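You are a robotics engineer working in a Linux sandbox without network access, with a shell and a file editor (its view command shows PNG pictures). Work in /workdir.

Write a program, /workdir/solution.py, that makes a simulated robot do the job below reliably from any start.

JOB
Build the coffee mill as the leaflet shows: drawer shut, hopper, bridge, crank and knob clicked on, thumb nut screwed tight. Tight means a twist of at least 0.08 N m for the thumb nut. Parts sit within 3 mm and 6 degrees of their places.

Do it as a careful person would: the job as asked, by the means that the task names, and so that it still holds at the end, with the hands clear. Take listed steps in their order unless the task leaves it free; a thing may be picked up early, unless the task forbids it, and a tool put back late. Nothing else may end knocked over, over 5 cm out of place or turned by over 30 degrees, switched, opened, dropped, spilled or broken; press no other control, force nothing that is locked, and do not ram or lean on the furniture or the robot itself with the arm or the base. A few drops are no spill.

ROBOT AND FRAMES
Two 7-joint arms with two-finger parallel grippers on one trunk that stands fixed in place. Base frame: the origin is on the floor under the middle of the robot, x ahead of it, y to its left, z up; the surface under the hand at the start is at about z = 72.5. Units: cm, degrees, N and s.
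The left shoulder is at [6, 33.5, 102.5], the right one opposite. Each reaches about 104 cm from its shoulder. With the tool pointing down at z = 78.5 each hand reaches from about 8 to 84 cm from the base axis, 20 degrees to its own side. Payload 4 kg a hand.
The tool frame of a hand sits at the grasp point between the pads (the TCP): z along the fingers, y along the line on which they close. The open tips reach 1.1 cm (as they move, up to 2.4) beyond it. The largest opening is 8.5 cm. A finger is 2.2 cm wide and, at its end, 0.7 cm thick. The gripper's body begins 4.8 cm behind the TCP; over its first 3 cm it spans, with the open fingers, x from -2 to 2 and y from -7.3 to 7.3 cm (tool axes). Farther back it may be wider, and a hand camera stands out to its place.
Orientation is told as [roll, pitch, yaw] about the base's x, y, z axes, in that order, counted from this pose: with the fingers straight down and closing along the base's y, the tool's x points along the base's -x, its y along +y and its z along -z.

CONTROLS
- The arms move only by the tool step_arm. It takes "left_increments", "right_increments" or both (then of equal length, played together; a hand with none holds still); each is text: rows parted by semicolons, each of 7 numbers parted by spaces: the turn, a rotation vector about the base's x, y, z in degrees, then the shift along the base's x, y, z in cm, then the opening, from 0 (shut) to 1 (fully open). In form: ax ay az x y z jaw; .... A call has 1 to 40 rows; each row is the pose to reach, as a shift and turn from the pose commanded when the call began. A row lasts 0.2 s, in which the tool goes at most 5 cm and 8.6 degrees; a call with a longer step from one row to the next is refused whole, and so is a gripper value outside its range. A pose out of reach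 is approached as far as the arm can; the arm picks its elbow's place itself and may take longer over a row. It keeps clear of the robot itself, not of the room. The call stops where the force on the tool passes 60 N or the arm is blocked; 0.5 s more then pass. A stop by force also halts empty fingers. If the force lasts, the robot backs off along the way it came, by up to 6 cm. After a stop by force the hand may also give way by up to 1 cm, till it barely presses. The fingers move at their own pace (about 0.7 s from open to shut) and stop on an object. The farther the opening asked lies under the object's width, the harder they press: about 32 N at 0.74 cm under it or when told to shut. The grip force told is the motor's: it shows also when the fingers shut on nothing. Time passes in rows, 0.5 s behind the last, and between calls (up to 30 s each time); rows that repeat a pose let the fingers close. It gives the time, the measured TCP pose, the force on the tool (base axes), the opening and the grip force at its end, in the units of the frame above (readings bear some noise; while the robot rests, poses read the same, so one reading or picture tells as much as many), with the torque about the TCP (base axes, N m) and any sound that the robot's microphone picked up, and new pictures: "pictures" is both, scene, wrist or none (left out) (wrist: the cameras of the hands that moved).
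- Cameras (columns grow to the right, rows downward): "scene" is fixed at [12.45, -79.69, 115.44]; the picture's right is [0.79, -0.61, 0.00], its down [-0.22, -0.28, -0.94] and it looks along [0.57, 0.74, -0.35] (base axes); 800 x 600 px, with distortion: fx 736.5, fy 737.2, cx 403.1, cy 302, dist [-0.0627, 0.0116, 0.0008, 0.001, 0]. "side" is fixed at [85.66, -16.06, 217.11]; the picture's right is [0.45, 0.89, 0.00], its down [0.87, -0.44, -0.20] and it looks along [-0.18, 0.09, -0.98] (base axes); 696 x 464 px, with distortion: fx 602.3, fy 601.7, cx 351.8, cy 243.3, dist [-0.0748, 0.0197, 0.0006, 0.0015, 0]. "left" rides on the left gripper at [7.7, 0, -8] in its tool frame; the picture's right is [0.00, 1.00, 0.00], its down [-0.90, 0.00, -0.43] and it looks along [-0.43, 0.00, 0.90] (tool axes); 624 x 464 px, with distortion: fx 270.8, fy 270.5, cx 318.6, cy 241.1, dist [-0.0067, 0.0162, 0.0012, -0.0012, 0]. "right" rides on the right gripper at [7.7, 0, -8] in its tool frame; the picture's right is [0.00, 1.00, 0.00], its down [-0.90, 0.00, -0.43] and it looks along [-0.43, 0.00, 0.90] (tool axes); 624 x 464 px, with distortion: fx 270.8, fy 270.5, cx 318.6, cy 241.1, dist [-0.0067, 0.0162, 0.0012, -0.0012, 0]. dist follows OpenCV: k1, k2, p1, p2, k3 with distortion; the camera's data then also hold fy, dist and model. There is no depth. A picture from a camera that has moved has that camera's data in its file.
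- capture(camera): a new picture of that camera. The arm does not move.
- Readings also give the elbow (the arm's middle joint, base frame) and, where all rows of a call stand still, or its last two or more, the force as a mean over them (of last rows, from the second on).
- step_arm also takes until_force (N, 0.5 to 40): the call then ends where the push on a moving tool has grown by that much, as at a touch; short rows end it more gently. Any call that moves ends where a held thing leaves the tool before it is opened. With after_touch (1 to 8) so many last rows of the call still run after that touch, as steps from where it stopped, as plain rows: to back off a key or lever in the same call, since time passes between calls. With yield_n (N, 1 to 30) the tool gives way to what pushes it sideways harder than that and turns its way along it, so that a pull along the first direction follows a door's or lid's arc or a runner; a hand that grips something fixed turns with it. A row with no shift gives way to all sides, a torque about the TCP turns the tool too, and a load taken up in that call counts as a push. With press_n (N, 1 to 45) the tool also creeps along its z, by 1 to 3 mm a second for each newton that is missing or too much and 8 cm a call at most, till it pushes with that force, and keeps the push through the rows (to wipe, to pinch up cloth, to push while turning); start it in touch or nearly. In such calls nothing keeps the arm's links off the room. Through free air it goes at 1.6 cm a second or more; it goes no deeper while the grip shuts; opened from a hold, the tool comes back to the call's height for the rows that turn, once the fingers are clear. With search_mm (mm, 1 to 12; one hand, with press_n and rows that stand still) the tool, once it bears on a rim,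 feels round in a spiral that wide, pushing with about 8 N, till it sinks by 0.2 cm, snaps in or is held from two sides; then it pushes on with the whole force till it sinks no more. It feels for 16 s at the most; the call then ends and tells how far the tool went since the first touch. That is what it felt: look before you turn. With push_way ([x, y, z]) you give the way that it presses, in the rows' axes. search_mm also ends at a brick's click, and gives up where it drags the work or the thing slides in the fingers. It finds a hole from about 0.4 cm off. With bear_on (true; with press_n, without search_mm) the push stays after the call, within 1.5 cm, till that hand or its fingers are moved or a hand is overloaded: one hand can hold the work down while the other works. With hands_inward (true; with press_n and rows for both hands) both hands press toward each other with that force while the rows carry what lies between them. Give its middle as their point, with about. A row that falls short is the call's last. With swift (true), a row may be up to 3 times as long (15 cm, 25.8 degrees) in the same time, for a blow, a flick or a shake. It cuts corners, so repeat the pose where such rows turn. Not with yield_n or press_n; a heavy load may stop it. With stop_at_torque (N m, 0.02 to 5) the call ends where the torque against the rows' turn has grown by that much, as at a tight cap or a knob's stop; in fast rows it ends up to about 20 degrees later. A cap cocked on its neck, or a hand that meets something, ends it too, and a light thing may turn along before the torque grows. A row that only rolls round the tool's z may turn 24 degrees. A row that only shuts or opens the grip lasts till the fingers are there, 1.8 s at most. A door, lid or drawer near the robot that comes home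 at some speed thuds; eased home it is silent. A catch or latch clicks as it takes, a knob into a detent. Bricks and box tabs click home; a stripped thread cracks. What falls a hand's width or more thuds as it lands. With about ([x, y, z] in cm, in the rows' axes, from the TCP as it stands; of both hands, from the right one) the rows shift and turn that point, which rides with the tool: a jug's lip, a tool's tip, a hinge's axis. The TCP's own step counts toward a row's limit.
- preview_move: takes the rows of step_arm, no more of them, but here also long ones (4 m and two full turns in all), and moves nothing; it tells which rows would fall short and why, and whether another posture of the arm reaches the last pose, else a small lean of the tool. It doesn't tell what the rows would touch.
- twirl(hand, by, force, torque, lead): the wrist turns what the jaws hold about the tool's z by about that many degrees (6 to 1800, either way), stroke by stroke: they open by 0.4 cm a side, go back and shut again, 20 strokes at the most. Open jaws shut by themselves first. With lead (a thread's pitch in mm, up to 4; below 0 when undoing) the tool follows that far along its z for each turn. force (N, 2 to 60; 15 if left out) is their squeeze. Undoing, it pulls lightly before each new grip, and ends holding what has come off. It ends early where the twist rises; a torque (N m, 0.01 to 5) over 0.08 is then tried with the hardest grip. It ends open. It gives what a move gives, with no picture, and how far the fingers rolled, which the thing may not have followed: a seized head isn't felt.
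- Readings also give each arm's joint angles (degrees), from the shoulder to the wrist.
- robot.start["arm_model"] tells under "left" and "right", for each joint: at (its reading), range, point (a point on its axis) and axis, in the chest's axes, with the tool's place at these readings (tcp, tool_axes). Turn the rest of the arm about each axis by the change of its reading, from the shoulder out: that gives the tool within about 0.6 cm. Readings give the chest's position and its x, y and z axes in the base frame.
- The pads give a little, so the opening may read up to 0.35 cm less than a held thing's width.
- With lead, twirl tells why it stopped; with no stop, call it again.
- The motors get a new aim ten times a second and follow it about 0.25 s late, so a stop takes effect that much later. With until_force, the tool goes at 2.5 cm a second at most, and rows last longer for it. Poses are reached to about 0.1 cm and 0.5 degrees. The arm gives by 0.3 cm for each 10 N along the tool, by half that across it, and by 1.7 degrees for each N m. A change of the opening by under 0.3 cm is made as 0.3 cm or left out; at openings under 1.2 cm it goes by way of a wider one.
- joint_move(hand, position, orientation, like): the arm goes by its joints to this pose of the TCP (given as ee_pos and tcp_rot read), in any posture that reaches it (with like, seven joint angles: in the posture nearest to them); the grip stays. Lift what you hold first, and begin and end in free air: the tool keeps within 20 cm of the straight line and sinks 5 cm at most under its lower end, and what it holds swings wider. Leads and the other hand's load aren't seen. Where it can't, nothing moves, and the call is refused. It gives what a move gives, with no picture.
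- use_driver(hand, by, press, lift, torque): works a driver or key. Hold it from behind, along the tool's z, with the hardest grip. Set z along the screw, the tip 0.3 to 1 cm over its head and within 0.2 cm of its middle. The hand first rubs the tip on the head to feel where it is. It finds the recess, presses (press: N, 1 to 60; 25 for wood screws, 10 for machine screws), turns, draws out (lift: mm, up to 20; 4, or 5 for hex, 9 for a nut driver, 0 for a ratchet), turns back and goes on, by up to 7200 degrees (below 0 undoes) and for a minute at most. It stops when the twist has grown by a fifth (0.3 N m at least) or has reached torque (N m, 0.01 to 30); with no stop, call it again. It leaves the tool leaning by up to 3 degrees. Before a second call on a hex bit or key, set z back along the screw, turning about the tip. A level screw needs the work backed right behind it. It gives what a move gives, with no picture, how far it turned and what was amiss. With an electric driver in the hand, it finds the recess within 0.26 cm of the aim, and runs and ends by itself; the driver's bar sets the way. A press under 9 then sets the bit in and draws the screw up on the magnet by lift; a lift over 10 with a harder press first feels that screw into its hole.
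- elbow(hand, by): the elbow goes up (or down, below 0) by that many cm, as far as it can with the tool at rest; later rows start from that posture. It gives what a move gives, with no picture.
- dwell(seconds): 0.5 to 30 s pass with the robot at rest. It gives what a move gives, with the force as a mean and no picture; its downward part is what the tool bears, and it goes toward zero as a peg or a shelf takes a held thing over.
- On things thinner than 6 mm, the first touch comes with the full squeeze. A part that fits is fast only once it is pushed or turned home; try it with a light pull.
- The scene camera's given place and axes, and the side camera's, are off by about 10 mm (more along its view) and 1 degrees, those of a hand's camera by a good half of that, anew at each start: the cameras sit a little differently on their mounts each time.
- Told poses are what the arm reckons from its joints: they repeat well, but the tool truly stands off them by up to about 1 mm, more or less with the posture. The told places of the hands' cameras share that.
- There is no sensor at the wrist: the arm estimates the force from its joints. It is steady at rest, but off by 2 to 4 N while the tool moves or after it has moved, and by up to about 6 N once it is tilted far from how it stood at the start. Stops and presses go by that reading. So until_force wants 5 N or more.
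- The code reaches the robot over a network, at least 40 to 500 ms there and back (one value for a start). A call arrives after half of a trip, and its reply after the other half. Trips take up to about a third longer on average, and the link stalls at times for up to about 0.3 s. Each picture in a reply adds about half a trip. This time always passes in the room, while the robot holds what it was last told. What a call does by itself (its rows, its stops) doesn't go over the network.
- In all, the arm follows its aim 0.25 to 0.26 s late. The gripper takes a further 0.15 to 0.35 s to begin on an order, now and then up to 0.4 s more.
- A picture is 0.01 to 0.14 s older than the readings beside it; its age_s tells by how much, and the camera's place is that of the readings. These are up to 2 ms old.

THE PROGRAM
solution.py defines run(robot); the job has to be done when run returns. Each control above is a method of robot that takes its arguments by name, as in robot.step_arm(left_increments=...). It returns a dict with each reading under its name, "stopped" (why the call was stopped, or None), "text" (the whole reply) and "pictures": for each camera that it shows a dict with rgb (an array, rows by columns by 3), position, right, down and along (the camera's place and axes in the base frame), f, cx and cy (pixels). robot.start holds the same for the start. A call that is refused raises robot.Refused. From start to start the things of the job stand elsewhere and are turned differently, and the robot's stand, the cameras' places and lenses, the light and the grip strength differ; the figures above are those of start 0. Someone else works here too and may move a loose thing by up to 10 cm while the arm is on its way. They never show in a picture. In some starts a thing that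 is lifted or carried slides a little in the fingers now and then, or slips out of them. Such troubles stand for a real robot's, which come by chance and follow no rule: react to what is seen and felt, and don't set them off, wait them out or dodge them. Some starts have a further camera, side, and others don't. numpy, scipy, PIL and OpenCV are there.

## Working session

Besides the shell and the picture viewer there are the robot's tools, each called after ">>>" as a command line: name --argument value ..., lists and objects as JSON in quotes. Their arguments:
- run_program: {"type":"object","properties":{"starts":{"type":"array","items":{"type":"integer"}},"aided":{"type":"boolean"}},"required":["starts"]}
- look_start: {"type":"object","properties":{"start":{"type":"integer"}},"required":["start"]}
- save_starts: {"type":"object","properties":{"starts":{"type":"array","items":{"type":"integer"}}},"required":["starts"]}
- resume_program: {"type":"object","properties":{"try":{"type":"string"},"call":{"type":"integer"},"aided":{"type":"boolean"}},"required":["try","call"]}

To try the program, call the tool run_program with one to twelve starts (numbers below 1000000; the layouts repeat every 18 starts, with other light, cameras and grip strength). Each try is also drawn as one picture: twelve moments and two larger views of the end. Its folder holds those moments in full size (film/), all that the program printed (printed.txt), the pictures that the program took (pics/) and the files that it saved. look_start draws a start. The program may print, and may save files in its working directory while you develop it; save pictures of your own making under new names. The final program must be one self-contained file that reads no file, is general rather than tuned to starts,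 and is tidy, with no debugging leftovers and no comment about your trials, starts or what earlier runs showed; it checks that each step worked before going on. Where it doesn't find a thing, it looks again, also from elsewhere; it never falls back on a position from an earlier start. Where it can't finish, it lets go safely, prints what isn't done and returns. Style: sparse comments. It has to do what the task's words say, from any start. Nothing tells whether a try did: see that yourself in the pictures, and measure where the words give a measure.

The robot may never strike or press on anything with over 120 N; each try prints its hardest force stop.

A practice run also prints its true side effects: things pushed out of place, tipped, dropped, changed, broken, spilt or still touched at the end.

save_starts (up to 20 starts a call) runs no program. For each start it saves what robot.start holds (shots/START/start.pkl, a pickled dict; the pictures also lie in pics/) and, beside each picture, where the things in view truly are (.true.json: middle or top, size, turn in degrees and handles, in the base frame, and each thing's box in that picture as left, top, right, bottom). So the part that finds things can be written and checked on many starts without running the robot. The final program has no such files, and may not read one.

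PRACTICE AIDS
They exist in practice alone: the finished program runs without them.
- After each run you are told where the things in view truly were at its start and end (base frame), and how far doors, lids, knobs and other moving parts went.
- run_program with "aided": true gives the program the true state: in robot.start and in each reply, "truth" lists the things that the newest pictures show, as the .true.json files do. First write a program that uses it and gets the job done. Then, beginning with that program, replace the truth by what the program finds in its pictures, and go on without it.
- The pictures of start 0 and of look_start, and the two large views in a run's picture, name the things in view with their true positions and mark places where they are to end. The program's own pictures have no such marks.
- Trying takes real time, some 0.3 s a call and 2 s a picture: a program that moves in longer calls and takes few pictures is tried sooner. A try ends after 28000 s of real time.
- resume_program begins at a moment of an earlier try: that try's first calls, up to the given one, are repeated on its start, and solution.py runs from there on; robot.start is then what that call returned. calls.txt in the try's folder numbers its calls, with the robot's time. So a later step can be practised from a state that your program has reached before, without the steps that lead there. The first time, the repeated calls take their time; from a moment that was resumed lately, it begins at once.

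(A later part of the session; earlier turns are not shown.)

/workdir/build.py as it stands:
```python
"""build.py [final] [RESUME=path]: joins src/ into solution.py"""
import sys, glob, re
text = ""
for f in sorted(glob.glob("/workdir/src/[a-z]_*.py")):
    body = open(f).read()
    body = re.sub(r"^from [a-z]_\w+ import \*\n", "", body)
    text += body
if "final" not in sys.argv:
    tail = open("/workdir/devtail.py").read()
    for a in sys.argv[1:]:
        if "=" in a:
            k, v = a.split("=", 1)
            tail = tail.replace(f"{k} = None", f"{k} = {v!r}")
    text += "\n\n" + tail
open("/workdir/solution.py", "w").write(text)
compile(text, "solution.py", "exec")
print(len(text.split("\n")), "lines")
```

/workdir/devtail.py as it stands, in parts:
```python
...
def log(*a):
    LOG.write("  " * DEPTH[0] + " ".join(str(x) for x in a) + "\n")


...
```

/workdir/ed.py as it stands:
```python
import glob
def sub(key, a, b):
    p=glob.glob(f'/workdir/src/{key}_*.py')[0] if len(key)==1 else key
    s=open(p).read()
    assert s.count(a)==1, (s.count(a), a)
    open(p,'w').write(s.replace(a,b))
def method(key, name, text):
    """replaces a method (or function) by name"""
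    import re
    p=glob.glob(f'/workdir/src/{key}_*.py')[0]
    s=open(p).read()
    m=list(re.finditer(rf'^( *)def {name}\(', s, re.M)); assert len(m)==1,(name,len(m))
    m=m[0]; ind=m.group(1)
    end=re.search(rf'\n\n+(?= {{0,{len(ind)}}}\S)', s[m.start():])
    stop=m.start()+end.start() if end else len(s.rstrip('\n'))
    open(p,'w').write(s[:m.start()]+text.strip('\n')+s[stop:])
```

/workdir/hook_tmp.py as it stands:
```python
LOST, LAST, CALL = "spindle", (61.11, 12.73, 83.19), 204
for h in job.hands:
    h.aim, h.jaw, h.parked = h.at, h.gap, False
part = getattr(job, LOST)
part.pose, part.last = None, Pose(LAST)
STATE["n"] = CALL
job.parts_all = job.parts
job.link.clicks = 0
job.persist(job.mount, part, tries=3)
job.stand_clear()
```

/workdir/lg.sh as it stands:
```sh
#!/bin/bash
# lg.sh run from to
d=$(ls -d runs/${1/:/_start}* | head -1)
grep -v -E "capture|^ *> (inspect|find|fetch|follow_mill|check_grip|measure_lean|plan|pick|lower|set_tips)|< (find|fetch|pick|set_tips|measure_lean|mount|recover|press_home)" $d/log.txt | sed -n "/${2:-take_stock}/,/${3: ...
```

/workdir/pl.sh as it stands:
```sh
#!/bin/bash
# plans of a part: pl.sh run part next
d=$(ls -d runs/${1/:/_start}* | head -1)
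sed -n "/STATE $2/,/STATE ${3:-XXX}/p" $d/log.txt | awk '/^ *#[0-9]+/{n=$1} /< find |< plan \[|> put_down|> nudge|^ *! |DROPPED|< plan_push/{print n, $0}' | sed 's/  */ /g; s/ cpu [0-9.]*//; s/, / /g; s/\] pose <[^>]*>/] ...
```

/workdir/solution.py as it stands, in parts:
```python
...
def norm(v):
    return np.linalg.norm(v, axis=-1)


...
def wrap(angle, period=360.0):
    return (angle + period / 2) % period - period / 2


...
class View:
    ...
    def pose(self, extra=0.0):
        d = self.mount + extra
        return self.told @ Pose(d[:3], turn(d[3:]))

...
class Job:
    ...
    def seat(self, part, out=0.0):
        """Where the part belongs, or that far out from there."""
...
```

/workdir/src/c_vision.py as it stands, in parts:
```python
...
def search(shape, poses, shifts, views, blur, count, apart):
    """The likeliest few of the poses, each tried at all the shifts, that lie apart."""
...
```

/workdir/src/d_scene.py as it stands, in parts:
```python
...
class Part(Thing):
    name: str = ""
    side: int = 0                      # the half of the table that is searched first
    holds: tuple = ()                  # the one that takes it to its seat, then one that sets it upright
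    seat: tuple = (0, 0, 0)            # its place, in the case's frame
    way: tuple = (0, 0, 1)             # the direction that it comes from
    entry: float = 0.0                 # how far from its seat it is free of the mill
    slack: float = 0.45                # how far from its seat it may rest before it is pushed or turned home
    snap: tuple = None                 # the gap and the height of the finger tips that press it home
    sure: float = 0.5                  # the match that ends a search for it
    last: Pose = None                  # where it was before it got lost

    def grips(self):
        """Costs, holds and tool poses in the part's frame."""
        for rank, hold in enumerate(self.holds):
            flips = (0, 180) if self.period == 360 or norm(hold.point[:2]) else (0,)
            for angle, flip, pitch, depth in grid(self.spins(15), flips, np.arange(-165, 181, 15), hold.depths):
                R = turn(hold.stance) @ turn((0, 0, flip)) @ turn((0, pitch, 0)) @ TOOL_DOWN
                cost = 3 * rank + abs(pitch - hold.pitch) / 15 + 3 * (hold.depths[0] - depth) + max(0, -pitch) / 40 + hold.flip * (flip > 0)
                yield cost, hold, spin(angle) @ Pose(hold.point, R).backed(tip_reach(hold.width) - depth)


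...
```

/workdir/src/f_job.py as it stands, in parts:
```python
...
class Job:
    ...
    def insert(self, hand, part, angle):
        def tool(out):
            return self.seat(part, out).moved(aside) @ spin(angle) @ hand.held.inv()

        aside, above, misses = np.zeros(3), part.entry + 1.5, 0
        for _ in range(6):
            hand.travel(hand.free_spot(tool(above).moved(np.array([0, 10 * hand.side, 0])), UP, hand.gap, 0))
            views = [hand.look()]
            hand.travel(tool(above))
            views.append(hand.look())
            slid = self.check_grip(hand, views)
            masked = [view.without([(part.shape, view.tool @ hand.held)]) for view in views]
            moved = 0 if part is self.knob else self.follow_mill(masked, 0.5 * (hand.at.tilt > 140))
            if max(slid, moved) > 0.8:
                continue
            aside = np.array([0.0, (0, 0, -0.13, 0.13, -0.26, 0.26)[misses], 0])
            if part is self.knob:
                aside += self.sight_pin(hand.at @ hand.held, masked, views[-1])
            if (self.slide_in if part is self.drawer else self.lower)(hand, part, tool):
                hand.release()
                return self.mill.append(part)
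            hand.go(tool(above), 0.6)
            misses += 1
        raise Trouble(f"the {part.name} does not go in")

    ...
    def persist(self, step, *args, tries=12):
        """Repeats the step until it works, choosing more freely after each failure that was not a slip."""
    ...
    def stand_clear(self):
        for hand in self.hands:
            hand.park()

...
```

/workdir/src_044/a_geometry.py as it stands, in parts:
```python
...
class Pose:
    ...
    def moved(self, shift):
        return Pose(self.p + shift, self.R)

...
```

>>> resume_program --try "048_start123" --call 204 --aided true

```text
start 123: the program ran to its end; ended at 648 s after 78 calls; force stops 0; side effects: none; picture: runs/049_start123/film.png
truly, at the start (base frame, cm): coffee mill case middle [73.5, 16.2, 76.6], turned -179.0 degrees; grounds drawer middle [55.6, 24.9, 75.3], turned -102.0 degrees; burr ring middle [74.3, 40.1, 74.8], turned 77.0 degrees; burr spindle middle [72.5, 32.0, 79.1], turned -90.0 degrees; notched collar middle [74.9, -23.7, 73.7], turned -103.0 degrees; bean hopper middle [77.5, -11.1, 75.1], turned 63.0 degrees; bearing bridge middle [49.8, 49.9, 74.0], turned 158.0 degrees; mill crank middle [62.2, -15.5, 74.4], turned 81.0 degrees; thumb nut middle [49.9, -11.3, 74.2], turned -27.0 degrees; crank knob middle [56.7, -22.2, 74.5], turned 37.0 degrees; cream prep board middle [62.5, 37.5, 73.4], turned -90.0 degrees; green prep board middle [62.4, -20.0, 72.9], turned -85.0 degrees
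truly, at the end (base frame, cm): coffee mill case middle [61.4, 2.7, 76.6], turned -91.0 degrees; grounds drawer middle [58.7, 2.7, 75.9], turned -91.0 degrees; burr ring middle [61.2, 2.7, 80.2], turned 141.0 degrees; burr spindle middle [61.2, 2.7, 83.5], turned -57.0 degrees; notched collar middle [74.9, -23.7, 73.7], turned -103.0 degrees; bean hopper middle [77.5, -11.1, 75.1], turned 63.0 degrees; bearing bridge middle [49.8, 49.9, 74.0], turned 158.0 degrees; mill crank middle [62.2, -15.5, 74.4], turned 81.0 degrees; thumb nut middle [49.9, -11.3, 74.2], turned -27.0 degrees; crank knob middle [56.7, -22.2, 74.5], turned 37.0 degrees; cream prep board middle [62.5, 37.5, 73.4], turned -90.0 degrees
calls 282 t 648.3 cpu 40
```

```bash
cd /workdir && grep "inspect\|< find\|^ *!\|< plan\|check_grip" runs/049_start123/log.txt | cut -c1-220; ./pl.sh 048:109 drawer ring | cut -c1-220; awk '/STATE drawer/{f=1} /STATE ring/{f=0} f' runs/048_start109/log.txt | grep "measure\|slide_in\|check_grip\|^ *!" | cut -c1-230
```

```text
      > inspect left spindle <62.25 14.54 72.67 y-85.6 t34.2>
      < inspect [<62.21 14.57 72.63 y-87.5 t34.6> 0.40]  cpu 1.8
      > inspect right spindle <78.43 -7.52 73.89 y-174.6 t95.9>
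      < inspect [<76.61 -6.82 73.69 y-166.4 t97.8> 0.24]  cpu 1.9
      > inspect left spindle <62.40 14.57 72.51 y-87.7 t33.5>
      < inspect [<62.21 14.52 72.71 y-83.0 t34.8> 0.43]  cpu 1.5
    < find  pose <62.21 14.52 72.71 y-83.0 t34.8> ERR [-0.01, -0.15, -0.01] tilt 35/34 cpu 38.1
    < plan [left spindle H0.98 <-1.58 0.42 9.64 y165.0 t135.0> <61.11 2.63 78.20 y-90.5 t0.0>] pose <62.21 14.52 72.71 y-83.0 t34.8> cpu 0.7
      > check_grip left [V269 V271]
      < check_grip 0.11 CG spindle moved [0.0, 0.0, 0.0] turned [0.0, 0.0, 0.0] ERR [-0.02, -0.13, 0.08] tilt 0/1 NOM [-0.02, -0.13, 0.08] tilt 0/1 cpu 0.3
#91 < find pose <61.68 14.62 73.30 y7.9 t0.0> ERR [0.05 0.04 -0.03] tilt 0/0
#91 < plan [left drawer H7.4 <0.00 1.60 2.70 y0.0 t180.0> <51.26 -1.40 73.70 y-89.5 t0.0>]
#98 DROPPED drawer <52.04 10.47 75.53 y-52.1 t0.1>
#98 ! fetch: the drawer was dropped on purpose
#98 ! mount: the drawer was dropped on purpose
#124 < find pose <54.27 11.17 73.31 y-38.7 t0.8> ERR [0.03 -0.04 -0.04] tilt 1/0
#124 < plan [left drawer H7.4 <0.00 1.60 2.70 y0.0 t180.0> <51.24 -1.41 73.70 y-89.4 t0.0>]
#149 ! mount: the drawer is not in its place
#175 < find pose <53.17 -1.34 72.79 y-88.8 t6.4> ERR [-0.04 -0.05 -0.2] tilt 6/6
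#175 < plan [right drawer H7.4 <0.00 1.60 2.70 y0.0 t180.0> <53.97 -0.56 73.70 y-95.3 t0.0>]
#203 ! mount: the drawer is not in its place
#231 < find pose <48.44 -2.14 72.50 y-90.8 t0.0> ERR [0.18 -0.08 -0.03] tilt 0/0
#231 < plan [left drawer H7.4 <0.00 1.60 2.70 y0.0 t180.0> <51.28 -4.86 73.70 y-90.8 t0.0>]
  ! fetch: the drawer was dropped on purpose
! mount: the drawer was dropped on purpose
      > check_grip left [V132 V134]
      < check_grip 0.16 CG drawer moved [0.0, 0.0, 0.0] turned [0.0, 0.0, 0.0] ERR [0.02, -0.05, -0.05] tilt 0/1 NOM [0.02, -0.05, -0.05] tilt 0/1 cpu 0.7
      > slide_in left drawer tool
      < slide_in False pose <54.27 11.17 73.31 y-38.7 t0.8> cpu 0.0
      > check_grip left [V139 V141]
      < check_grip 0.30 CG drawer moved [-0.02, 0.09, 0.06] turned [0.16, 2.06, 0.0] ERR [0.01, -0.1, -0.14] tilt 2/2 NOM [0.03, -0.01, -0.08] tilt 0/2 cpu 0.5
      > slide_in left drawer tool
      < slide_in True pose <54.27 11.17 73.31 y-38.7 t0.8> cpu 0.0
  > measure left drawer
  < measure inf pose <60.40 -1.64 73.70 y-95.6 t0.0> seat <60.54 -1.19 73.70 y-95.6 t0.0> ERR [7.43, -0.74, 0.37] tilt 0/6 cpu 0.6
! mount: the drawer is not in its place
      > check_grip right [V182 V184]
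      < check_grip 0.08 CG drawer moved [0.0, 0.0, 0.0] turned [0.0, 0.0, 0.0] ERR [-0.14, -0.0, 0.09] tilt 2/4 NOM [-0.14, -0.0, 0.09] tilt 2/4 cpu 0.7
      > check_grip right [V186 V188]
      < check_grip 0.04 CG drawer moved [0.0, 0.0, 0.0] turned [0.0, 0.0, 0.0] ERR [-0.06, -0.02, 0.02] tilt 0/3 NOM [-0.06, -0.02, 0.02] tilt 0/3 cpu 0.4
      > slide_in right drawer tool
      < slide_in False pose <53.17 -1.34 72.79 y-88.8 t6.4> cpu 0.0
      > check_grip right [V193 V195]
      < check_grip 0.08 CG drawer moved [0.0, 0.0, 0.0] turned [0.0, 0.0, 0.0] ERR [-0.13, -0.04, 0.0] tilt 0/3 NOM [-0.13, -0.04, 0.0] tilt 0/3 cpu 0.4
      > slide_in right drawer tool
      < slide_in True pose <53.17 -1.34 72.79 y-88.8 t6.4> cpu 0.0
  > measure right drawer
  < measure inf pose <57.77 -4.91 73.70 y-90.7 t0.0> seat <57.61 -4.86 73.70 y-90.7 t0.0> ERR [9.52, -2.84, 1.17] tilt 0/0 cpu 1.7
! mount: the drawer is not in its place
      > check_grip left [V238 V240]
      < check_grip 0.10 CG drawer moved [0.0, 0.0, 0.0] turned [0.0, 0.0, 0.0] ERR [0.18, -0.06, -0.01] tilt 0/0 NOM [0.18, -0.06, -0.01] tilt 0/0 cpu 0.5
      > slide_in left drawer tool
      < slide_in True pose <48.44 -2.14 72.50 y-90.8 t0.0> cpu 0.0
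  > measure left drawer
  < measure 4.92 pose <53.08 -4.88 73.70 y-91.2 t0.0> seat <58.00 -4.96 73.70 y-91.2 t0.0> ERR [0.03, -0.04, 0.08] tilt 0/3 cpu 0.6
  > measure left drawer
  < measure 0.11 pose <58.10 -4.95 73.70 y-91.0 t0.0> seat <58.19 -5.02 73.70 y-91.0 t0.0> ERR [0.15, 0.09, -0.02] tilt 0/0 cpu 0.6
```

```bash
cd /workdir && for d in runs/0[34]*; do [ -f $d/log.txt ] && echo -n "$(basename $d):$(grep -h '< slide_in' $d/log.txt | awk '{printf substr($3,1,1)}')$(grep -c 'drawer is not in' $d/log.txt | sed 's/^0$//') "; done; echo; ./lg.sh 048:109 "^#124" "drawer is not in its place" 200 | head -50
```

```text
030_start27:1 031_start27: 032_start27:1 033_start27: 034_start47: 035_start54: 035_start55:1 035_start56: 035_start57: 035_start58: 035_start59:2 036_start72: 036_start73: 036_start74: 037_start75:T 037_start76:FFT 037_start77:T 037_start90:T 038_start77: 039_start77: 040_start90: 041_start75: 042_start81:T 042_start82:FFFFFTT1 042_start84:T 043_start80: 043_start85: 044_start80:T 044_start85:T 045_start85: 046_start91:T 046_start92:T 046_start96:T 047_start101:T 047_start104:T 047_start105:T 047_start106:T 047_start107:T 047_start97:T 048_start108:T 048_start109:FTFTT2 048_start115:T 048_start123:T 049_start123: 
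```

```bash
cd /workdir && sed -n '/#124 /,/drawer is not in its place/p' runs/048_start109/log.txt | cut -c1-230 | grep -v capture | head -60; echo; sed -n '/STATE drawer/,/STATE ring/p' runs/042_start82/log.txt | grep "until_force\|check_grip\|follow_mill\|slide_in" | grep -v "> " | cut -c1-220 | head -40
```

```text
        best_fit <54.26 11.17 73.31 y-38.7 t0.8> 0.52
        best_fit <54.27 11.17 73.31 y-38.7 t0.8> 0.52
        best_fit <59.31 17.60 72.48 y141.8 t4.0> 0.34
      < inspect [<54.27 11.17 73.31 y-38.7 t0.8> 0.52]  cpu 2.9
    < find  pose <54.27 11.17 73.31 y-38.7 t0.8> ERR [0.03, -0.04, -0.04] tilt 1/0 cpu 11.5
    > plan left drawer seat_places
    < plan [left drawer H7.4 <0.00 1.60 2.70 y0.0 t180.0> <51.24 -1.41 73.70 y-89.4 t0.0>] pose <54.27 11.17 73.31 y-38.7 t0.8> cpu 0.0
    > pick left drawer H7.4 <0.00 1.60 2.70 y0.0 t180.0>
      #125 step_arm left 21  t=339.4 [54.89, 12.64, 82.85] [0.1, 0.2, 177.1] F [-0.9, -0.7, 0.6] gap 8.48 
      #126 step_arm left 8  t=342.1 [55.23, 12.61, 80.97] [0.7, -0.2, -128.6] F [-2.8, 0.4, 0.2] gap 8.48 
      #128 step_arm left 7 [('until_force', 8)] t=346.2 [55.16, 12.46, 75.94] [0.7, -0.7, -128.7] F [-0.2, 0.5, 0.7] gap 8.48 
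      #129 step_arm left 1  t=348.5 [55.18, 12.46, 75.92] [0.7, -0.7, -128.7] F [-0.8, 1.1, 0.4] gap 7.4 
      #130 step_arm left 3  t=350.1 [55.14, 12.48, 77.43] [0.7, -0.7, -128.7] F [-3.5, 0.5, 0.4] gap 7.4 
    < pick  pose <54.27 11.17 73.31 y-38.7 t0.8> cpu 0.1
    > insert left drawer 0.00
      #131 step_arm left 9  t=353.0 [48.17, 8.57, 77.37] [0.1, -0.2, -179.5] F [-1.5, 0.5, 0.7] gap 7.4 
      #133 step_arm left 6  t=356.3 [48.22, -1.42, 76.34] [-0.1, 0.2, -179.4] F [-1.1, -1.3, 0.3] gap 7.4 
      > check_grip left [V132 V134]
        best_fit <1.59 0.06 -2.83 y89.6 t1.0> 0.59
      < check_grip 0.16 CG drawer moved [0.0, 0.0, 0.0] turned [0.0, 0.0, 0.0] ERR [0.02, -0.05, -0.05] tilt 0/1 NOM [0.02, -0.05, -0.05] tilt 0/1 cpu 0.7
      > follow_mill [V132 V134] 0.50
      < follow_mill 0.00 case <63.10 -1.29 72.50 y-89.4 t0.0> cpu 0.0
      > slide_in left drawer tool
        #135 step_arm left 2  t=359.2 [49.27, -1.42, 76.49] [0.0, -0.4, -179.4] F [-1.1, 0.5, -0.3] gap 7.4 
        #136 step_arm left 14 [('until_force', 7)] t=362.5 [52.87, -1.32, 76.4] [-0.1, -0.4, -179.4] F [-0.8, 1.2, 0.0] gap 7.4 STOP stopped in row 11 (left hand): the force on the tool changed by as much as was asked; the command
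      < slide_in False pose <54.27 11.17 73.31 y-38.7 t0.8> cpu 0.0
      #137 step_arm left 8  t=365.2 [48.23, -1.37, 76.46] [0.3, 0.3, -179.4] F [-0.9, -0.4, -0.9] gap 7.4 
      #138 step_arm left 6  t=367.5 [48.23, 8.56, 77.5] [0.3, 0.3, -179.4] F [-2.9, 0.1, -0.7] gap 7.4 
      #140 step_arm left 6  t=370.7 [48.26, -1.4, 76.36] [0.0, -0.1, -179.4] F [-1.4, -1.1, 0.4] gap 7.4 
      > check_grip left [V139 V141]
        best_fit <1.57 0.07 -2.86 y89.8 t1.8> 0.61
      < check_grip 0.30 CG drawer moved [-0.02, 0.09, 0.06] turned [0.16, 2.06, 0.0] ERR [0.01, -0.1, -0.14] tilt 2/2 NOM [0.03, -0.01, -0.08] tilt 0/2 cpu 0.5
      > follow_mill [V139 V141] 0.50
      < follow_mill 0.00 case <63.10 -1.29 72.50 y-89.4 t0.0> cpu 0.0
      > slide_in left drawer tool
        #142 step_arm left 2  t=373.5 [49.29, -1.33, 76.49] [0.1, -2.3, -179.1] F [-0.4, -0.2, 0.6] gap 7.4 
        #143 step_arm left 14 [('until_force', 7)] t=377.4 [54.85, -1.26, 76.58] [0.1, -2.2, -179.2] F [-2.9, -0.3, 0.5] gap 7.4 
      < slide_in True pose <54.27 11.17 73.31 y-38.7 t0.8> cpu 0.0
      #144 step_arm left 1  t=379.1 [54.86, -1.27, 76.59] [0.1, -2.2, -179.2] F [-2.7, 0.3, 1.3] gap 8.48 
      #145 step_arm left 5  t=381.3 [55.08, -1.17, 83.03] [0.1, -2.2, -179.1] F [-0.8, 1.1, 1.1] gap 8.48 
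    < insert  pose <53.22 -1.40 73.81 y-89.4 t0.2> cpu 1.4
  < fetch left pose <53.22 -1.40 73.81 y-89.4 t0.2> cpu 13.0
  > measure left drawer
    #146 step_arm left 19  t=386.3 [56.11, -2.61, 86.88] [-0.2, -10.0, 40.1] F [-2.1, 0.3, 0.2] gap 8.48 
    #148 step_arm left 7  t=389.6 [54.19, -1.32, 86.49] [0.3, -20.2, -0.4] F [-1.8, -0.3, -0.3] gap 8.48 
    > follow_mill [V147 V149]
      best_fit <65.88 -1.72 72.50 y-95.6 t0.0> 0.70
    < follow_mill 3.59 case <65.88 -1.72 72.50 y-95.6 t0.0> cpu 0.5
    best_fit <60.40 -1.64 73.70 y-95.6 t0.0> 0.03
  < measure inf pose <60.40 -1.64 73.70 y-95.6 t0.0> seat <60.54 -1.19 73.70 y-95.6 t0.0> ERR [7.43, -0.74, 0.37] tilt 0/6 cpu 0.6
! mount: the drawer is not in its place

      #92 step_arm left 7 [('until_force', 8)] t=233.6 [65.8, 22.75, 76.05] [0.6, -7.3, 175.4] F [-2.4, 1.2, 2.7] gap 8.52 
      #124 step_arm left 7 [('until_force', 8)] t=319.9 [53.9, 16.51, 76.45] [-9.8, -0.7, 178.5] F [-3.3, -1.0, 2.7] gap 8.47 
      < check_grip 0.12 CG drawer moved [0.0, 0.0, 0.0] turned [0.0, 0.0, 0.0] ERR [-0.03, 0.01, -0.18] tilt 0/0 NOM [-0.03, 0.01, -0.18] tilt 0/0 cpu 0.7
        #132 step_arm left 14 [('until_force', 7)] t=335.9 [39.26, -4.36, 76.47] [-0.1, 0.1, 180.0] F [-0.6, -0.3, -1.1] gap 7.4 STOP stopped in row 4 (left hand): the force on the tool changed by as much as was asked; t
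      < check_grip 0.12 CG drawer moved [0.0, 0.0, 0.0] turned [0.0, 0.0, 0.0] ERR [-0.1, -0.05, -0.26] tilt 0/0 NOM [-0.1, -0.05, -0.26] tilt 0/0 cpu 0.4
        #139 step_arm left 14 [('until_force', 7)] t=346.6 [39.81, -4.47, 76.49] [0.1, 0.2, -179.9] F [-1.7, 2.4, 1.1] gap 7.4 STOP stopped in row 6 (left hand): the force on the tool changed by as much as was asked; the
      < check_grip 0.13 CG drawer moved [0.0, 0.0, 0.0] turned [0.0, 0.0, 0.0] ERR [-0.07, 0.0, -0.19] tilt 0/1 NOM [-0.07, 0.0, -0.19] tilt 0/1 cpu 0.4
        #146 step_arm left 14 [('until_force', 7)] t=358.6 [41.76, -4.47, 76.44] [0.0, -0.2, 180.0] F [-2.3, 0.9, -1.0] gap 7.4 STOP stopped in row 11 (left hand): the force on the tool changed by as much as was asked; t
      < check_grip 0.18 CG drawer moved [0.0, 0.0, 0.0] turned [0.0, 0.0, 0.0] ERR [0.01, -0.04, -0.25] tilt 0/1 NOM [0.01, -0.04, -0.25] tilt 0/1 cpu 0.6
        #153 step_arm left 14 [('until_force', 7)] t=371.7 [42.15, -4.25, 76.43] [0.0, 0.0, 180.0] F [-2.5, -1.0, 0.5] gap 7.4 STOP stopped in row 12 (left hand): the force on the tool changed by as much as was asked; th
      < check_grip 0.17 CG drawer moved [0.0, 0.0, 0.0] turned [0.0, 0.0, 0.0] ERR [-0.08, -0.06, -0.28] tilt 0/2 NOM [-0.08, -0.06, -0.28] tilt 0/2 cpu 0.4
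        #160 step_arm left 14 [('until_force', 7)] t=385.2 [42.6, -4.57, 76.49] [0.0, 0.0, 180.0] F [-0.6, 1.0, 0.4] gap 7.4 STOP stopped in row 13 (left hand): the force on the tool changed by as much as was asked; the 
      < check_grip 0.22 CG drawer moved [0.0, 0.0, 0.0] turned [0.0, 0.0, 0.0] ERR [-0.02, -0.06, -0.31] tilt 0/2 NOM [-0.02, -0.06, -0.31] tilt 0/2 cpu 0.4
        #167 step_arm left 14 [('until_force', 7)] t=399.1 [43.3, -4.15, 76.42] [-0.2, -0.4, -179.9] F [-1.3, 0.3, -0.5] gap 7.4 STOP stopped in row 14 (left hand): the force on the tool changed by as much as was asked; 
      #189 step_arm right 7 [('until_force', 8)] t=447.2 [56.61, -0.62, 81.23] [-0.1, 0.1, -0.9] F [1.1, 0.6, 0.1] gap 6.24 
      #193 step_arm right 6 [('until_force', 7)] t=457.3 [44.81, -12.49, 81.31] [-0.1, 0.1, -0.1] F [0.4, 0.4, -1.8] gap 4.15 
      #206 step_arm right 7 [('until_force', 8)] t=481.9 [48.84, -16.4, 81.23] [-0.1, 0.0, -90.2] F [0.8, 0.4, 2.8] gap 6.24 
      #210 step_arm right 6 [('until_force', 7)] t=490.7 [48.87, -16.66, 81.29] [0.0, 0.0, -90.1] F [1.8, -0.1, -1.9] gap 4.15 
      #228 step_arm left 9 [('until_force', 8)] t=530.7 [37.64, -7.09, 75.63] [0.0, 25.2, 119.8] F [-1.0, 0.0, -1.4] gap 0.0 
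      #229 step_arm left 11 [('until_force', 8)] t=533.9 [41.06, -5.06, 75.61] [0.0, 25.2, 119.8] F [-0.5, 1.4, -0.4] gap 0.0 
      #245 step_arm left 9 [('until_force', 8)] t=574.1 [39.89, -6.01, 75.56] [-0.1, 25.2, 120.1] F [-1.7, 0.4, -1.0] gap 0.0 
      #246 step_arm left 11 [('until_force', 8)] t=577.1 [43.35, -4.04, 75.55] [-0.1, 25.2, 120.1] F [-2.1, -0.1, 0.6] gap 0.0 
      #262 step_arm left 7 [('until_force', 8)] t=614.6 [47.39, -1.89, 75.13] [0.3, 0.1, 179.9] F [0.5, -0.2, 2.0] gap 8.52 
      < check_grip 0.08 CG drawer moved [0.0, 0.0, 0.0] turned [0.0, 0.0, 0.0] ERR [-0.04, 0.02, 0.06] tilt 0/0 NOM [-0.04, 0.02, 0.06] tilt 0/0 cpu 0.5
        #270 step_arm left 14 [('until_force', 7)] t=630.6 [36.76, -16.48, 76.49] [-0.1, 0.3, 179.8] F [-2.5, -3.2, 0.4] gap 7.4 
      #279 step_arm left 5 [('until_force', 8)] t=648.6 [30.0, -16.47, 77.19] [0.5, -0.1, -0.2] F [-1.1, 1.0, -0.4] gap 0.0 
    #280 step_arm left 20 [('until_force', 12)] t=653.5 [35.36, -16.62, 77.21] [0.5, 0.2, -0.3] F [-6.4, 0.3, 1.9] gap 0.0 
```

```bash
cd /workdir && rm -rf src_049 && cp -r src src_049 && python - <<'E'
from ed import *
sub('f','''        aside, above, misses = np.zeros(3), part.entry + 1.5, 0
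''','''        aside, above = np.zeros(3), part.entry + 1.5
''')
sub('f','''(0, 0, -0.13, 0.13, -0.26, 0.26)[misses], 0])''','''(0, 0, -0.13, 0.13, -0.26, 0.26)[part.misses % 6], 0])''')
sub('f','''            misses += 1
''','''            part.misses += 1
            if part is self.drawer:  # it may have pushed the case, which cannot be seen from here
                break
''')
sub('d','''    last: Pose = None                  # where it was before it got lost
''','''    last: Pose = None                  # where it was before it got lost
    misses: int = 0                    # how often it has caught on the way in
''')
E
cat > hook_miss.py <<'E'
real, offsets = Job.slide_in, [(0, 0, 0.45), (0, 0.55, 0), (0, 0, -0.45)]
def slide_in(self, hand, part, tool, real=real, offsets=offsets):
    d = np.array(offsets.pop(0) if offsets else (0, 0, 0))
    log("OFFSET", d)
    return real(self, hand, part, lambda out: tool(out).moved(d))
Job.slide_in = slide_in
job.link.clicks = 0
job.persist(job.mount, job.drawer)
job.stand_clear()
E
grep STATE runs/048_start109/log.txt | head -1; python build.py RESUME=/workdir/runs/048_start109/state_drawer.pkl HOOK=/workdir/hook_miss.py
```

```text
STATE drawer at call 85
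1718 lines
```

>>> resume_program --try "048_start109" --call 85 --aided true

```text
start 109: the program ran to its end; ended at 618 s after 144 calls; force stops 0; side effects: none; picture: runs/050_start109/film.png
truly, at the start (base frame, cm): coffee mill case middle [58.3, -4.9, 76.6], turned 82.0 degrees; grounds drawer middle [61.2, 17.7, 75.5], turned 8.0 degrees; burr ring middle [51.9, 31.5, 74.8], turned 178.0 degrees; burr spindle middle [74.3, 19.0, 79.1], turned -88.0 degrees; notched collar middle [71.5, -34.2, 73.7], turned 150.0 degrees; bean hopper middle [76.7, -20.1, 75.1], turned -180.0 degrees; bearing bridge middle [73.9, 28.0, 74.3], turned 42.0 degrees; mill crank middle [61.4, -23.8, 74.4], turned 61.0 degrees; thumb nut middle [65.3, -37.9, 74.2], turned -9.0 degrees; crank knob middle [74.5, -45.8, 73.7], turned -86.0 degrees; cream prep board middle [64.1, 24.2, 73.4], turned -88.0 degrees; green prep board middle [65.0, -32.1, 72.9], turned -91.0 degrees
truly, at the end (base frame, cm): coffee mill case middle [66.2, -1.4, 76.6], turned -92.0 degrees; grounds drawer middle [63.5, -1.3, 75.9], turned -92.0 degrees; burr ring middle [51.9, 31.5, 74.8], turned 178.0 degrees; burr spindle middle [74.3, 19.0, 79.1], turned -88.0 degrees; notched collar middle [71.5, -34.2, 73.7], turned 150.0 degrees; bean hopper middle [76.7, -20.1, 75.1], turned -180.0 degrees; bearing bridge middle [73.9, 28.0, 74.3], turned 42.0 degrees; mill crank middle [61.4, -23.8, 74.4], turned 61.0 degrees; thumb nut middle [65.3, -37.9, 74.2], turned -9.0 degrees; crank knob middle [74.5, -45.8, 73.7], turned -86.0 degrees; green prep board middle [65.0, -32.1, 72.9], turned -91.0 degrees
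Trouble: the drawer does not go in.
Trouble: the drawer does not go in.
Trouble: the drawer does not go in.
Trouble: the drawer is not home.
calls 229 t 617.7 cpu 12
```

```bash
cd /workdir && grep "OFFSET\|< slide_in\|< follow_mill\|< measure\|^ *!\|< find\|< plan\|until_force', 12\|< check_grip\|< shut" runs/050_start109/log.txt | cut -c1-200;  grep -A1 OFFSET runs/050_start109/log.txt >/dev/null; grep "left 14 \|right 14 " runs/050_start109/log.txt | cut -c1-170
```

```text
    < find  pose <61.68 14.63 73.30 y7.9 t0.0> ERR [0.05, 0.05, -0.03] tilt 0/0 cpu 1.0
    < plan [left drawer H7.4 <0.00 1.60 2.70 y0.0 t180.0> <51.26 -1.40 73.70 y-89.5 t0.0>] pose <61.68 14.63 73.30 y7.9 t0.0> cpu 0.0
      < check_grip 0.15 CG drawer moved [0.0, 0.0, 0.0] turned [0.0, 0.0, 0.0] ERR [0.08, -0.04, 0.04] tilt 0/0 NOM [0.08, -0.04, 0.04] tilt 0/0 cpu 0.6
      < follow_mill 0.00 case <63.12 -1.30 72.50 y-89.5 t0.0> cpu 0.0
      OFFSET [0.   0.   0.45]
      < slide_in False pose <61.68 14.63 73.30 y7.9 t0.0> cpu 0.0
    ! insert: the drawer does not go in
  ! fetch: the drawer does not go in
! mount: the drawer does not go in
  < follow_mill 1.40 case <64.51 -1.30 72.50 y-89.5 t0.0> cpu 0.3
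    < find  pose <61.75 14.60 73.30 y7.5 t0.0> ERR [0.04, 0.03, -0.03] tilt 0/0 cpu 0.8
    < plan [left drawer H7.4 <0.00 1.60 2.70 y0.0 t180.0> <52.65 -1.40 73.70 y-89.5 t0.0>] pose <61.75 14.60 73.30 y7.5 t0.0> cpu 0.0
      < check_grip 0.17 CG drawer moved [0.0, 0.0, 0.0] turned [0.0, 0.0, 0.0] ERR [0.05, -0.09, -0.05] tilt 0/0 NOM [0.05, -0.09, -0.05] tilt 0/0 cpu 0.4
      < follow_mill 0.00 case <64.51 -1.30 72.50 y-89.5 t0.0> cpu 0.0
      OFFSET [0.   0.55 0.  ]
      < slide_in False pose <61.75 14.60 73.30 y7.5 t0.0> cpu 0.0
    ! insert: the drawer does not go in
  ! fetch: the drawer does not go in
! mount: the drawer does not go in
  < follow_mill 0.70 case <64.92 -1.30 72.50 y-91.8 t0.0> cpu 0.3
    < find  pose <61.73 14.64 73.30 y7.2 t0.0> ERR [0.03, 0.07, -0.03] tilt 0/0 cpu 0.7
    < plan [left drawer H7.4 <0.00 1.60 2.70 y0.0 t180.0> <53.07 -0.92 73.70 y-91.8 t0.0>] pose <61.73 14.64 73.30 y7.2 t0.0> cpu 0.0
      < check_grip 0.12 CG drawer moved [0.0, 0.0, 0.0] turned [0.0, 0.0, 0.0] ERR [0.07, -0.1, -0.05] tilt 0/0 NOM [0.07, -0.1, -0.05] tilt 0/0 cpu 0.4
      < follow_mill 0.00 case <64.92 -1.30 72.50 y-91.8 t0.0> cpu 0.0
      OFFSET [ 0.    0.   -0.45]
      < slide_in False pose <61.73 14.64 73.30 y7.2 t0.0> cpu 0.0
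    ! insert: the drawer does not go in
  ! fetch: the drawer does not go in
! mount: the drawer does not go in
  < follow_mill 0.51 case <65.40 -1.36 72.50 y-91.6 t0.0> cpu 0.3
    < find  pose <61.86 14.71 73.30 y7.0 t0.0> ERR [0.07, 0.04, -0.03] tilt 0/0 cpu 0.6
    < plan [left drawer H7.4 <0.00 1.60 2.70 y0.0 t180.0> <53.55 -1.03 73.70 y-91.6 t0.0>] pose <61.86 14.71 73.30 y7.0 t0.0> cpu 0.0
      < check_grip 0.13 CG drawer moved [0.0, 0.0, 0.0] turned [0.0, 0.0, 0.0] ERR [0.15, -0.03, 0.04] tilt 0/1 NOM [0.15, -0.03, 0.04] tilt 0/1 cpu 0.4
      < follow_mill 0.00 case <65.40 -1.36 72.50 y-91.6 t0.0> cpu 0.0
      OFFSET [0 0 0]
      < slide_in True pose <61.86 14.71 73.30 y7.0 t0.0> cpu 0.0
    < follow_mill 0.16 case <65.50 -1.40 72.50 y-92.0 t0.0> cpu 0.4
  < measure 4.85 pose <55.31 -0.86 73.70 y-92.0 t0.0> seat <60.15 -1.21 73.70 y-92.0 t0.0> ERR [0.06, 0.03, 0.07] tilt 0/3 cpu 0.6
    #197 step_arm left 20 [('until_force', 12)] t=543.0 [56.11, -1.05, 77.17] [-0.1, 0.0, -2.2] F [-5.3, -0.2, 2.8] gap 0.0 
  < shut_drawer   cpu 0.0
    < follow_mill 0.23 case <65.70 -1.42 72.50 y-91.8 t0.0> cpu 0.4
  < measure 0.26 pose <60.25 -1.01 73.70 y-91.8 t0.0> seat <60.34 -1.25 73.70 y-91.8 t0.0> ERR [0.1, 0.09, -0.02] tilt 0/0 cpu 0.5
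! mount: the drawer is not home
  < follow_mill 0.18 case <65.56 -1.36 72.50 y-91.6 t0.0> cpu 0.3
    < follow_mill 0.20 case <65.71 -1.42 72.50 y-91.9 t0.0> cpu 0.4
  < measure 0.23 pose <60.28 -1.02 73.70 y-91.9 t0.0> seat <60.36 -1.24 73.70 y-91.9 t0.0> ERR [0.12, 0.08, -0.02] tilt 0/0 cpu 0.5
    #220 step_arm left 4 [('until_force', 12)] t=598.0 [56.31, -1.07, 77.13] [0.2, 0.3, -1.9] F [-6.7, 1.0, 1.6] gap 0.0 
  < shut_drawer   cpu 0.0
    < follow_mill 0.22 case <65.90 -1.45 72.50 y-91.7 t0.0> cpu 0.4
  < measure 0.19 pose <60.46 -1.12 73.70 y-91.6 t0.0> seat <60.55 -1.29 73.70 y-91.7 t0.0> ERR [0.11, 0.09, -0.02] tilt 0/0 cpu 0.5
        #102 step_arm left 14 [('until_force', 7)] t=263.8 [51.19, -1.39, 76.85] [-0.1, 0.0, -179.5] F [-1.4, -0.1, -0.3] gap 7.4 STOP stopped in row 7 (left hand): the f
        #131 step_arm left 14 [('until_force', 7)] t=349.9 [51.92, -0.83, 76.46] [-0.3, -0.1, -179.5] F [-3.1, 0.5, 0.3] gap 7.4 STOP stopped in row 5 (left hand): the fo
        #159 step_arm left 14 [('until_force', 7)] t=433.1 [51.92, -0.97, 76.02] [-0.1, 0.0, 178.3] F [-1.3, -0.8, 0.3] gap 7.4 STOP stopped in row 5 (left hand): the for
        #187 step_arm left 14 [('until_force', 7)] t=518.0 [57.12, -0.94, 76.44] [-0.2, -0.1, 178.1] F [-1.3, -1.0, -0.1] gap 7.4 
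```

```bash
cd /workdir && cat > an_meas.py <<'E'
import glob,re,numpy as np,collections
res=collections.defaultdict(list)
for f in sorted(glob.glob('runs/0[345]*/log.txt')):
    if int(f[5:8])<35: continue
    part=None
    for l in open(f):
        m=re.search(r'> measure (\w+) (\w+)',l)
        if m: part=m.group(2)
        m=re.search(r'< measure (\S+) pose <(\S+) (\S+) (\S+) y(\S+) t(\S+)> seat <(\S+) (\S+) (\S+) y(\S+)',l)
        if m:
            v=[float(x) for x in m.groups()]
            res[part].append((v[0],v[1]-v[6],v[2]-v[7],v[3]-v[8],f[5:8]+':'+f.split('start')[1].split('/')[0]))
for p,r in res.items():
    a=np.array([x[:4] for x in r]); ok=a[:,0]<1
    print(p,len(a),'inf',np.isinf(a[:,0]).sum(),'out pct',np.round(np.percentile(a[ok,0],[50,90,100]),2),'|dx|',np.round(np.percentile(abs(a[ok,1]),[50,90,100]),2),'|dy|',np.round(np.percentile(abs(a[ok,2]),[50,90,100]),2),'dz',np.round(np.percentile(a[ok,3],[0,10,50,90,100]),2))
E
python an_meas.py
```

```text
drawer 79 inf 4 out pct [0.09 0.15 0.44] |dx| [0.08 0.11 0.44] |dy| [0.04 0.09 0.24] dz [0. 0. 0. 0. 0.]
ring 28 inf 1 out pct [0.06 0.08 0.09] |dx| [0.03 0.06 0.08] |dy| [0.03 0.05 0.07] dz [-0.08 -0.05  0.    0.04  0.06]
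spindle 27 inf 0 out pct [0.   0.   0.01] |dx| [0.   0.01 0.01] |dy| [0.   0.01 0.01] dz [0. 0. 0. 0. 0.]
hopper 52 inf 0 out pct [0.09 0.2  0.22] |dx| [0.02 0.04 0.07] |dy| [0.03 0.05 0.08] dz [-0.2  -0.14  0.04  0.17  0.21]
bridge 52 inf 0 out pct [0.15 0.26 0.36] |dx| [0.02 0.04 0.08] |dy| [0.02 0.05 0.1 ] dz [0.02 0.06 0.14 0.25 0.35]
collar 25 inf 0 out pct [0.13 0.16 0.23] |dx| [0.03 0.07 0.09] |dy| [0.04 0.08 0.1 ] dz [0.02 0.07 0.1  0.15 0.22]
crank 124 inf 0 out pct [0.15 0.26 0.33] |dx| [0.03 0.08 0.14] |dy| [0.05 0.11 0.16] dz [-0.04  0.03  0.12  0.25  0.32]
nut 51 inf 0 out pct [0.58 0.71 0.73] |dx| [0.04 0.09 0.15] |dy| [0.03 0.09 0.13] dz [0.02 0.06 0.58 0.71 0.73]
knob 52 inf 4 out pct [0.22 0.28 0.38] |dx| [0.07 0.19 0.27] |dy| [0.09 0.15 0.18] dz [0.03 0.06 0.14 0.23 0.26]
```

```bash
cd /workdir && python - <<'E'
from ed import *
method('f','astray','''
    def astray(self, part):
        """How far the part is from its seat, leaving out a little sideways play; infinite where it is askew."""
        twist = abs(wrap(part.pose.yaw - self.case.pose.yaw, part.period)) if part in (self.drawer, self.bridge) else 0
        offset, way = part.pose.p - self.seat(part).p, self.case.pose.R @ part.way
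        return np.hypot(offset @ way, max(0, norm(np.cross(offset, way)) - 0.2)) if part.pose.tilt < 10 and twist < 6 else np.inf
''')
E
python build.py final && python -c "import solution" && awk 'length>150' solution.py | wc -l; awk '{print length}' solution.py | sort -n | tail -3
```

```text
1525 lines
5
153
154
160
```

```bash
cd /workdir && python build.py && cat sm.py && df -h /workdir | tail -1
```

```text
1719 lines
import sys,re,glob
for d in [d for r in sys.argv[1:] if r[0].isdigit() for d in sorted(glob.glob(f'/workdir/runs/{int(r.split(":")[0]):03d}_start'+(r.split(":")[1] if ":" in r else "*")))]:
    print('==',d.split('/')[-1])
    n=0; last=''
    for l in open(d+'/log.txt'):
        l=l.strip()
        m=re.match(r'#(\d+)',l)
        if m: n=int(m.group(1))
        short=re.sub(r' cpu [\d.]+','',l).replace(', ',' ')
        if l.startswith('!') and l.split(':',1)[1]!=last: print(' ',n,short); last=l.split(':',1)[1]
        elif l.startswith('> mount'): last=''
        elif l.startswith('< lower False'): print(' ',n,'lower False')
        elif 'Traceback' in l or 'Error' in l or 'REFUSED' in l: print(' ',n,short[:200])
        elif 'search_mm' in l or 'thud' in l or 'crack' in l or 'passed' in l: print(' ',re.sub(r'\[.*gap','',short)[:150])
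        elif l.startswith('< check_grip'):
            v=[float(x) for x in re.findall(r'-?\d+\.\d+',l)]
            if 'v' in sys.argv or max(map(abs,v[:3]))>0.25 or max(map(abs,v[3:6]))>5 or len(v)>9 and max(map(abs,v[6:9]))>0.25: print(' ',n,short[14:])
        elif l.startswith('< measure ') or l.startswith('< find '):
            if 'v' in sys.argv or l.startswith('< measure inf'): print(' ',n,short)
/dev/vda        252G   12G   70G  15% /
```

>>> run_program --starts '[198,199,200,201,202,203,204,205,206]' --aided true

```text
start 198: the program ran to its end; ended at 1176 s after 424 calls; force stops 0; side effects: none; picture: runs/051_start198/film.png
truly, at the start (base frame, cm): coffee mill case middle [58.5, -5.7, 76.6], turned 171.0 degrees; grounds drawer middle [53.7, 24.0, 75.5], turned -74.0 degrees; burr ring middle [70.0, 35.1, 74.5], turned -121.0 degrees; burr spindle middle [72.8, 17.2, 79.1], turned -91.0 degrees; notched collar middle [78.0, -41.5, 72.9], turned -75.0 degrees; bean hopper middle [75.0, -22.3, 75.3], turned -28.0 degrees; bearing bridge middle [72.8, 26.4, 74.3], turned -20.0 degrees; mill crank middle [51.0, -31.3, 74.4], turned 162.0 degrees; thumb nut middle [52.5, -40.1, 73.8], turned -23.0 degrees; crank knob middle [79.8, -34.6, 73.7], turned 26.0 degrees; cream prep board middle [62.9, 22.9, 73.4], turned -91.0 degrees; green prep board middle [61.5, -29.9, 72.9], turned -104.0 degrees
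truly, at the end (base frame, cm): coffee mill case middle [62.6, -0.6, 76.6], turned -89.0 degrees; grounds drawer middle [59.9, -0.7, 75.9], turned -89.0 degrees; burr ring middle [62.4, -0.6, 80.2], turned -91.0 degrees; burr spindle middle [62.3, -0.7, 83.5], turned -50.0 degrees; notched collar middle [62.4, -0.7, 86.5], turned -82.0 degrees; bean hopper middle [62.3, -0.6, 82.7], turned 67.0 degrees; bearing bridge middle [62.3, -0.6, 85.1], turned -88.0 degrees; mill crank middle [62.5, -4.5, 88.0], turned -88.0 degrees; thumb nut middle [62.3, -0.8, 89.1], turned 12.0 degrees; crank knob middle [62.6, -8.6, 89.6], turned 81.0 degrees; green prep board middle [61.5, -29.9, 72.9], turned -104.0 degrees
Trouble: the collar slipped out of the fingers.
The coffee mill is built.
calls 424 t 1175.8 cpu 159

start 199: the simulator could not run this start; take another

start 200: the simulator could not run this start; take another

start 201: the simulator could not run this start; take another

start 202: the program ran to its end; ended at 1047 s after 422 calls; force stops 0; side effects: none; picture: runs/051_start202/film.png
truly, at the start (base frame, cm): coffee mill case middle [55.7, -8.6, 76.6], turned -97.0 degrees; grounds drawer middle [38.1, 6.3, 75.5], turned 98.0 degrees; burr ring middle [42.8, 22.7, 74.8], turned 5.0 degrees; burr spindle middle [63.3, 9.6, 79.1], turned -86.0 degrees; notched collar middle [54.2, -27.0, 73.7], turned -156.0 degrees; bean hopper middle [43.1, -46.2, 75.1], turned 4.0 degrees; bearing bridge middle [60.1, 24.2, 74.0], turned 148.0 degrees; mill crank middle [62.1, -41.9, 74.1], turned -27.0 degrees; thumb nut middle [39.8, -25.0, 74.2], turned -36.0 degrees; crank knob middle [33.1, -21.0, 73.7], turned 110.0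 degrees; cream prep board middle [52.9, 14.3, 73.4], turned -86.0 degrees; green prep board middle [46.2, -34.2, 72.9], turned -88.0 degrees; coffee mill leaflet middle [82.5, -8.3, 85.8], turned -96.0 degrees
truly, at the end (base frame, cm): coffee mill case middle [49.8, -9.9, 76.6], turned -89.0 degrees; grounds drawer middle [47.1, -10.0, 75.9], turned -89.0 degrees; burr ring middle [49.6, -9.8, 80.2], turned 60.0 degrees; burr spindle middle [49.5, -9.9, 83.5], turned -46.0 degrees; notched collar middle [49.5, -9.9, 86.5], turned -167.0 degrees; bean hopper middle [49.5, -9.9, 82.7], turned 109.0 degrees; bearing bridge middle [49.5, -9.9, 85.1], turned 92.0 degrees; mill crank middle [49.5, -13.8, 88.0], turned -91.0 degrees; thumb nut middle [49.5, -10.0, 89.1], turned -103.0 degrees; crank knob middle [49.4, -17.8, 89.6], turned 43.0 degrees; green prep board middle [46.2, -34.2, 72.9], turned -88.0 degrees; yellow beaker middle [58.5, -60.0, 76.9], turned -90.0 degrees
Trouble: the crank slipped out of the fingers.
The coffee mill is built.
calls 422 t 1047.4 cpu 154

start 203: the simulator could not run this start; take another

start 204: the simulator could not run this start; take another

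start 205: the program ran to its end; ended at 1300 s after 453 calls; force stops 0; side effects: none; picture: runs/051_start205/film.png
truly, at the start (base frame, cm): coffee mill case middle [69.5, -4.1, 76.6], turned -105.0 degrees; grounds drawer middle [50.0, 15.4, 75.3], turned 53.0 degrees; burr ring middle [59.7, 29.8, 74.8], turned 156.0 degrees; burr spindle middle [72.7, 21.8, 79.1], turned -93.0 degrees; notched collar middle [56.2, -37.7, 73.7], turned 88.0 degrees; bean hopper middle [77.7, -18.8, 75.0], turned 86.0 degrees; bearing bridge middle [64.1, 17.8, 74.0], turned 28.0 degrees; mill crank middle [70.8, -30.8, 74.4], turned 12.0 degrees; thumb nut middle [51.8, -20.0, 74.2], turned 118.0 degrees; crank knob middle [61.5, -30.8, 74.5], turned -154.0 degrees; green prep board middle [62.5, -29.6, 72.9], turned -85.0 degrees; cream prep board middle [63.0, 27.8, 73.4], turned -93.0 degrees; yellow beaker middle [73.5, -50.0, 76.9], turned -90.0 degrees
truly, at the end (base frame, cm): coffee mill case middle [62.1, -4.0, 76.6], turned -90.0 degrees; grounds drawer middle [59.4, -4.0, 75.9], turned -90.0 degrees; burr ring middle [61.8, -4.0, 80.2], turned 127.0 degrees; burr spindle middle [61.8, -4.0, 83.5], turned -55.0 degrees; notched collar middle [61.8, -4.0, 86.5], turned 23.0 degrees; bean hopper middle [61.8, -4.0, 82.7], turned -169.0 degrees; bearing bridge middle [61.8, -4.0, 85.1], turned 91.0 degrees; mill crank middle [61.7, -7.9, 88.0], turned -91.0 degrees; thumb nut middle [61.8, -4.1, 89.1], turned -173.0 degrees; crank knob middle [61.7, -11.9, 89.6], turned -49.0 degrees; green prep board middle [62.5, -29.6, 72.9], turned -85.0 degrees; cream prep board middle [63.0, 27.8, 73.4], turned -93.0 degrees
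Trouble: the drawer is not in its place.
Trouble: the fingers did not get hold of the ring.
The coffee mill is built.
calls 453 t 1300.1 cpu 153

start 206: the simulator could not run this start; take another
```

```bash
cd /workdir && ls -d runs/05* && for d in runs/051_*; do echo $d $(ls $d | wc -l) $(tail -1 $d/calls.txt 2>/dev/null); done; free -m; ps aux --sort=-%mem | head -5 | cut -c1-160; python sm.py 51 2>&1 | cut -c1-220
```

```text
runs/050_start109
runs/051_start198
runs/051_start199
runs/051_start200
runs/051_start201
runs/051_start202
runs/051_start203
runs/051_start204
runs/051_start205
runs/051_start206
runs/051_start198 141 424 1175.8 s joint_move
runs/051_start199 30
runs/051_start200 30
runs/051_start201 16
runs/051_start202 141 422 1047.4 s joint_move
runs/051_start203 30
runs/051_start204 30
runs/051_start205 152 453 1300.1 s joint_move
runs/051_start206 19
               total        used        free      shared  buff/cache   available
Mem:            3984         328        3697          13         163        3655
Swap:              0           0           0
USER       PID %CPU %MEM    VSZ   RSS TTY      STAT START   TIME COMMAND
root         1  0.4  0.3  67504 14464 ?        S<Ll 11:29   3:00 /process_api --firecracker-init --addr 0.0.0.0:2024 --max-ws-buffer-size 32768 --block-local-co
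agent     4059  0.0  0.1   7112  4228 ?        R    23:56   0:00 ps aux --sort=-%mem
agent     4061  0.0  0.0   7696  3352 ?        S    23:56   0:00 cut -c1-160
== 051_start198
  #183 step_arm right 3  0.4  the right tool went since the first touch: [-0.12 0.12 -0.18]
  252 ! insert: the collar slipped out of the fingers
  302 .28 CG crank moved [-0.0 -0.05 0.16] turned [0.0 1.97 0.0] ERR [0.14 0.06 -0.08] tilt 2/2 NOM [0.19 0.06 0.08] tilt 0/2
== 051_start199
== 051_start200
== 051_start201
== 051_start202
  180 .13 CG hopper moved [0.0 0.0 0.0] turned [0.0 0.0 0.0] ERR [0.27 -0.09 -0.19] tilt 0/2 NOM [0.27 -0.09 -0.19] tilt 0/2
  #275 step_arm right 12  t=564.0  0.0 STOP stopped in row 7 (right hand): the held thing left the tool; the commanded pose is now the measured one hear
  275 ! insert: the crank slipped out of the fingers
== 051_start203
== 051_start204
== 051_start205
  108 < measure inf pose <50.35 -4.07 73.70 y-89.8 t0.0> seat <56.18 -4.14 73.70 y-89.8 t0.0> ERR [-0.1 -0.06 0.17] tilt 0/4
  108 ! mount: the drawer is not in its place
  150 ! pick: the fingers did not get hold of the ring
  185 .40 CG ring moved [0.06 0.05 0.08] turned [-0.04 2.79 0.0] ERR [-0.05 -0.04 -0.18] tilt 3/1 NOM [0.02 0.01 -0.1] tilt 0/1
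  233 .28 CG hopper moved [-0.02 0.02 0.32] turned [-0.09 1.96 -0.22] ERR [-0.19 -0.02 -0.2] tilt 2/3 NOM [-0.19 -0.09 0.11] tilt 0/3
  366 .38 CG nut moved [0.0 0.0 0.12] turned [-0.01 -2.64 -0.0] ERR [-0.11 0.0 -0.02] tilt 3/1 NOM [-0.11 -0.01 0.1] tilt 0/1
== 051_start206
```

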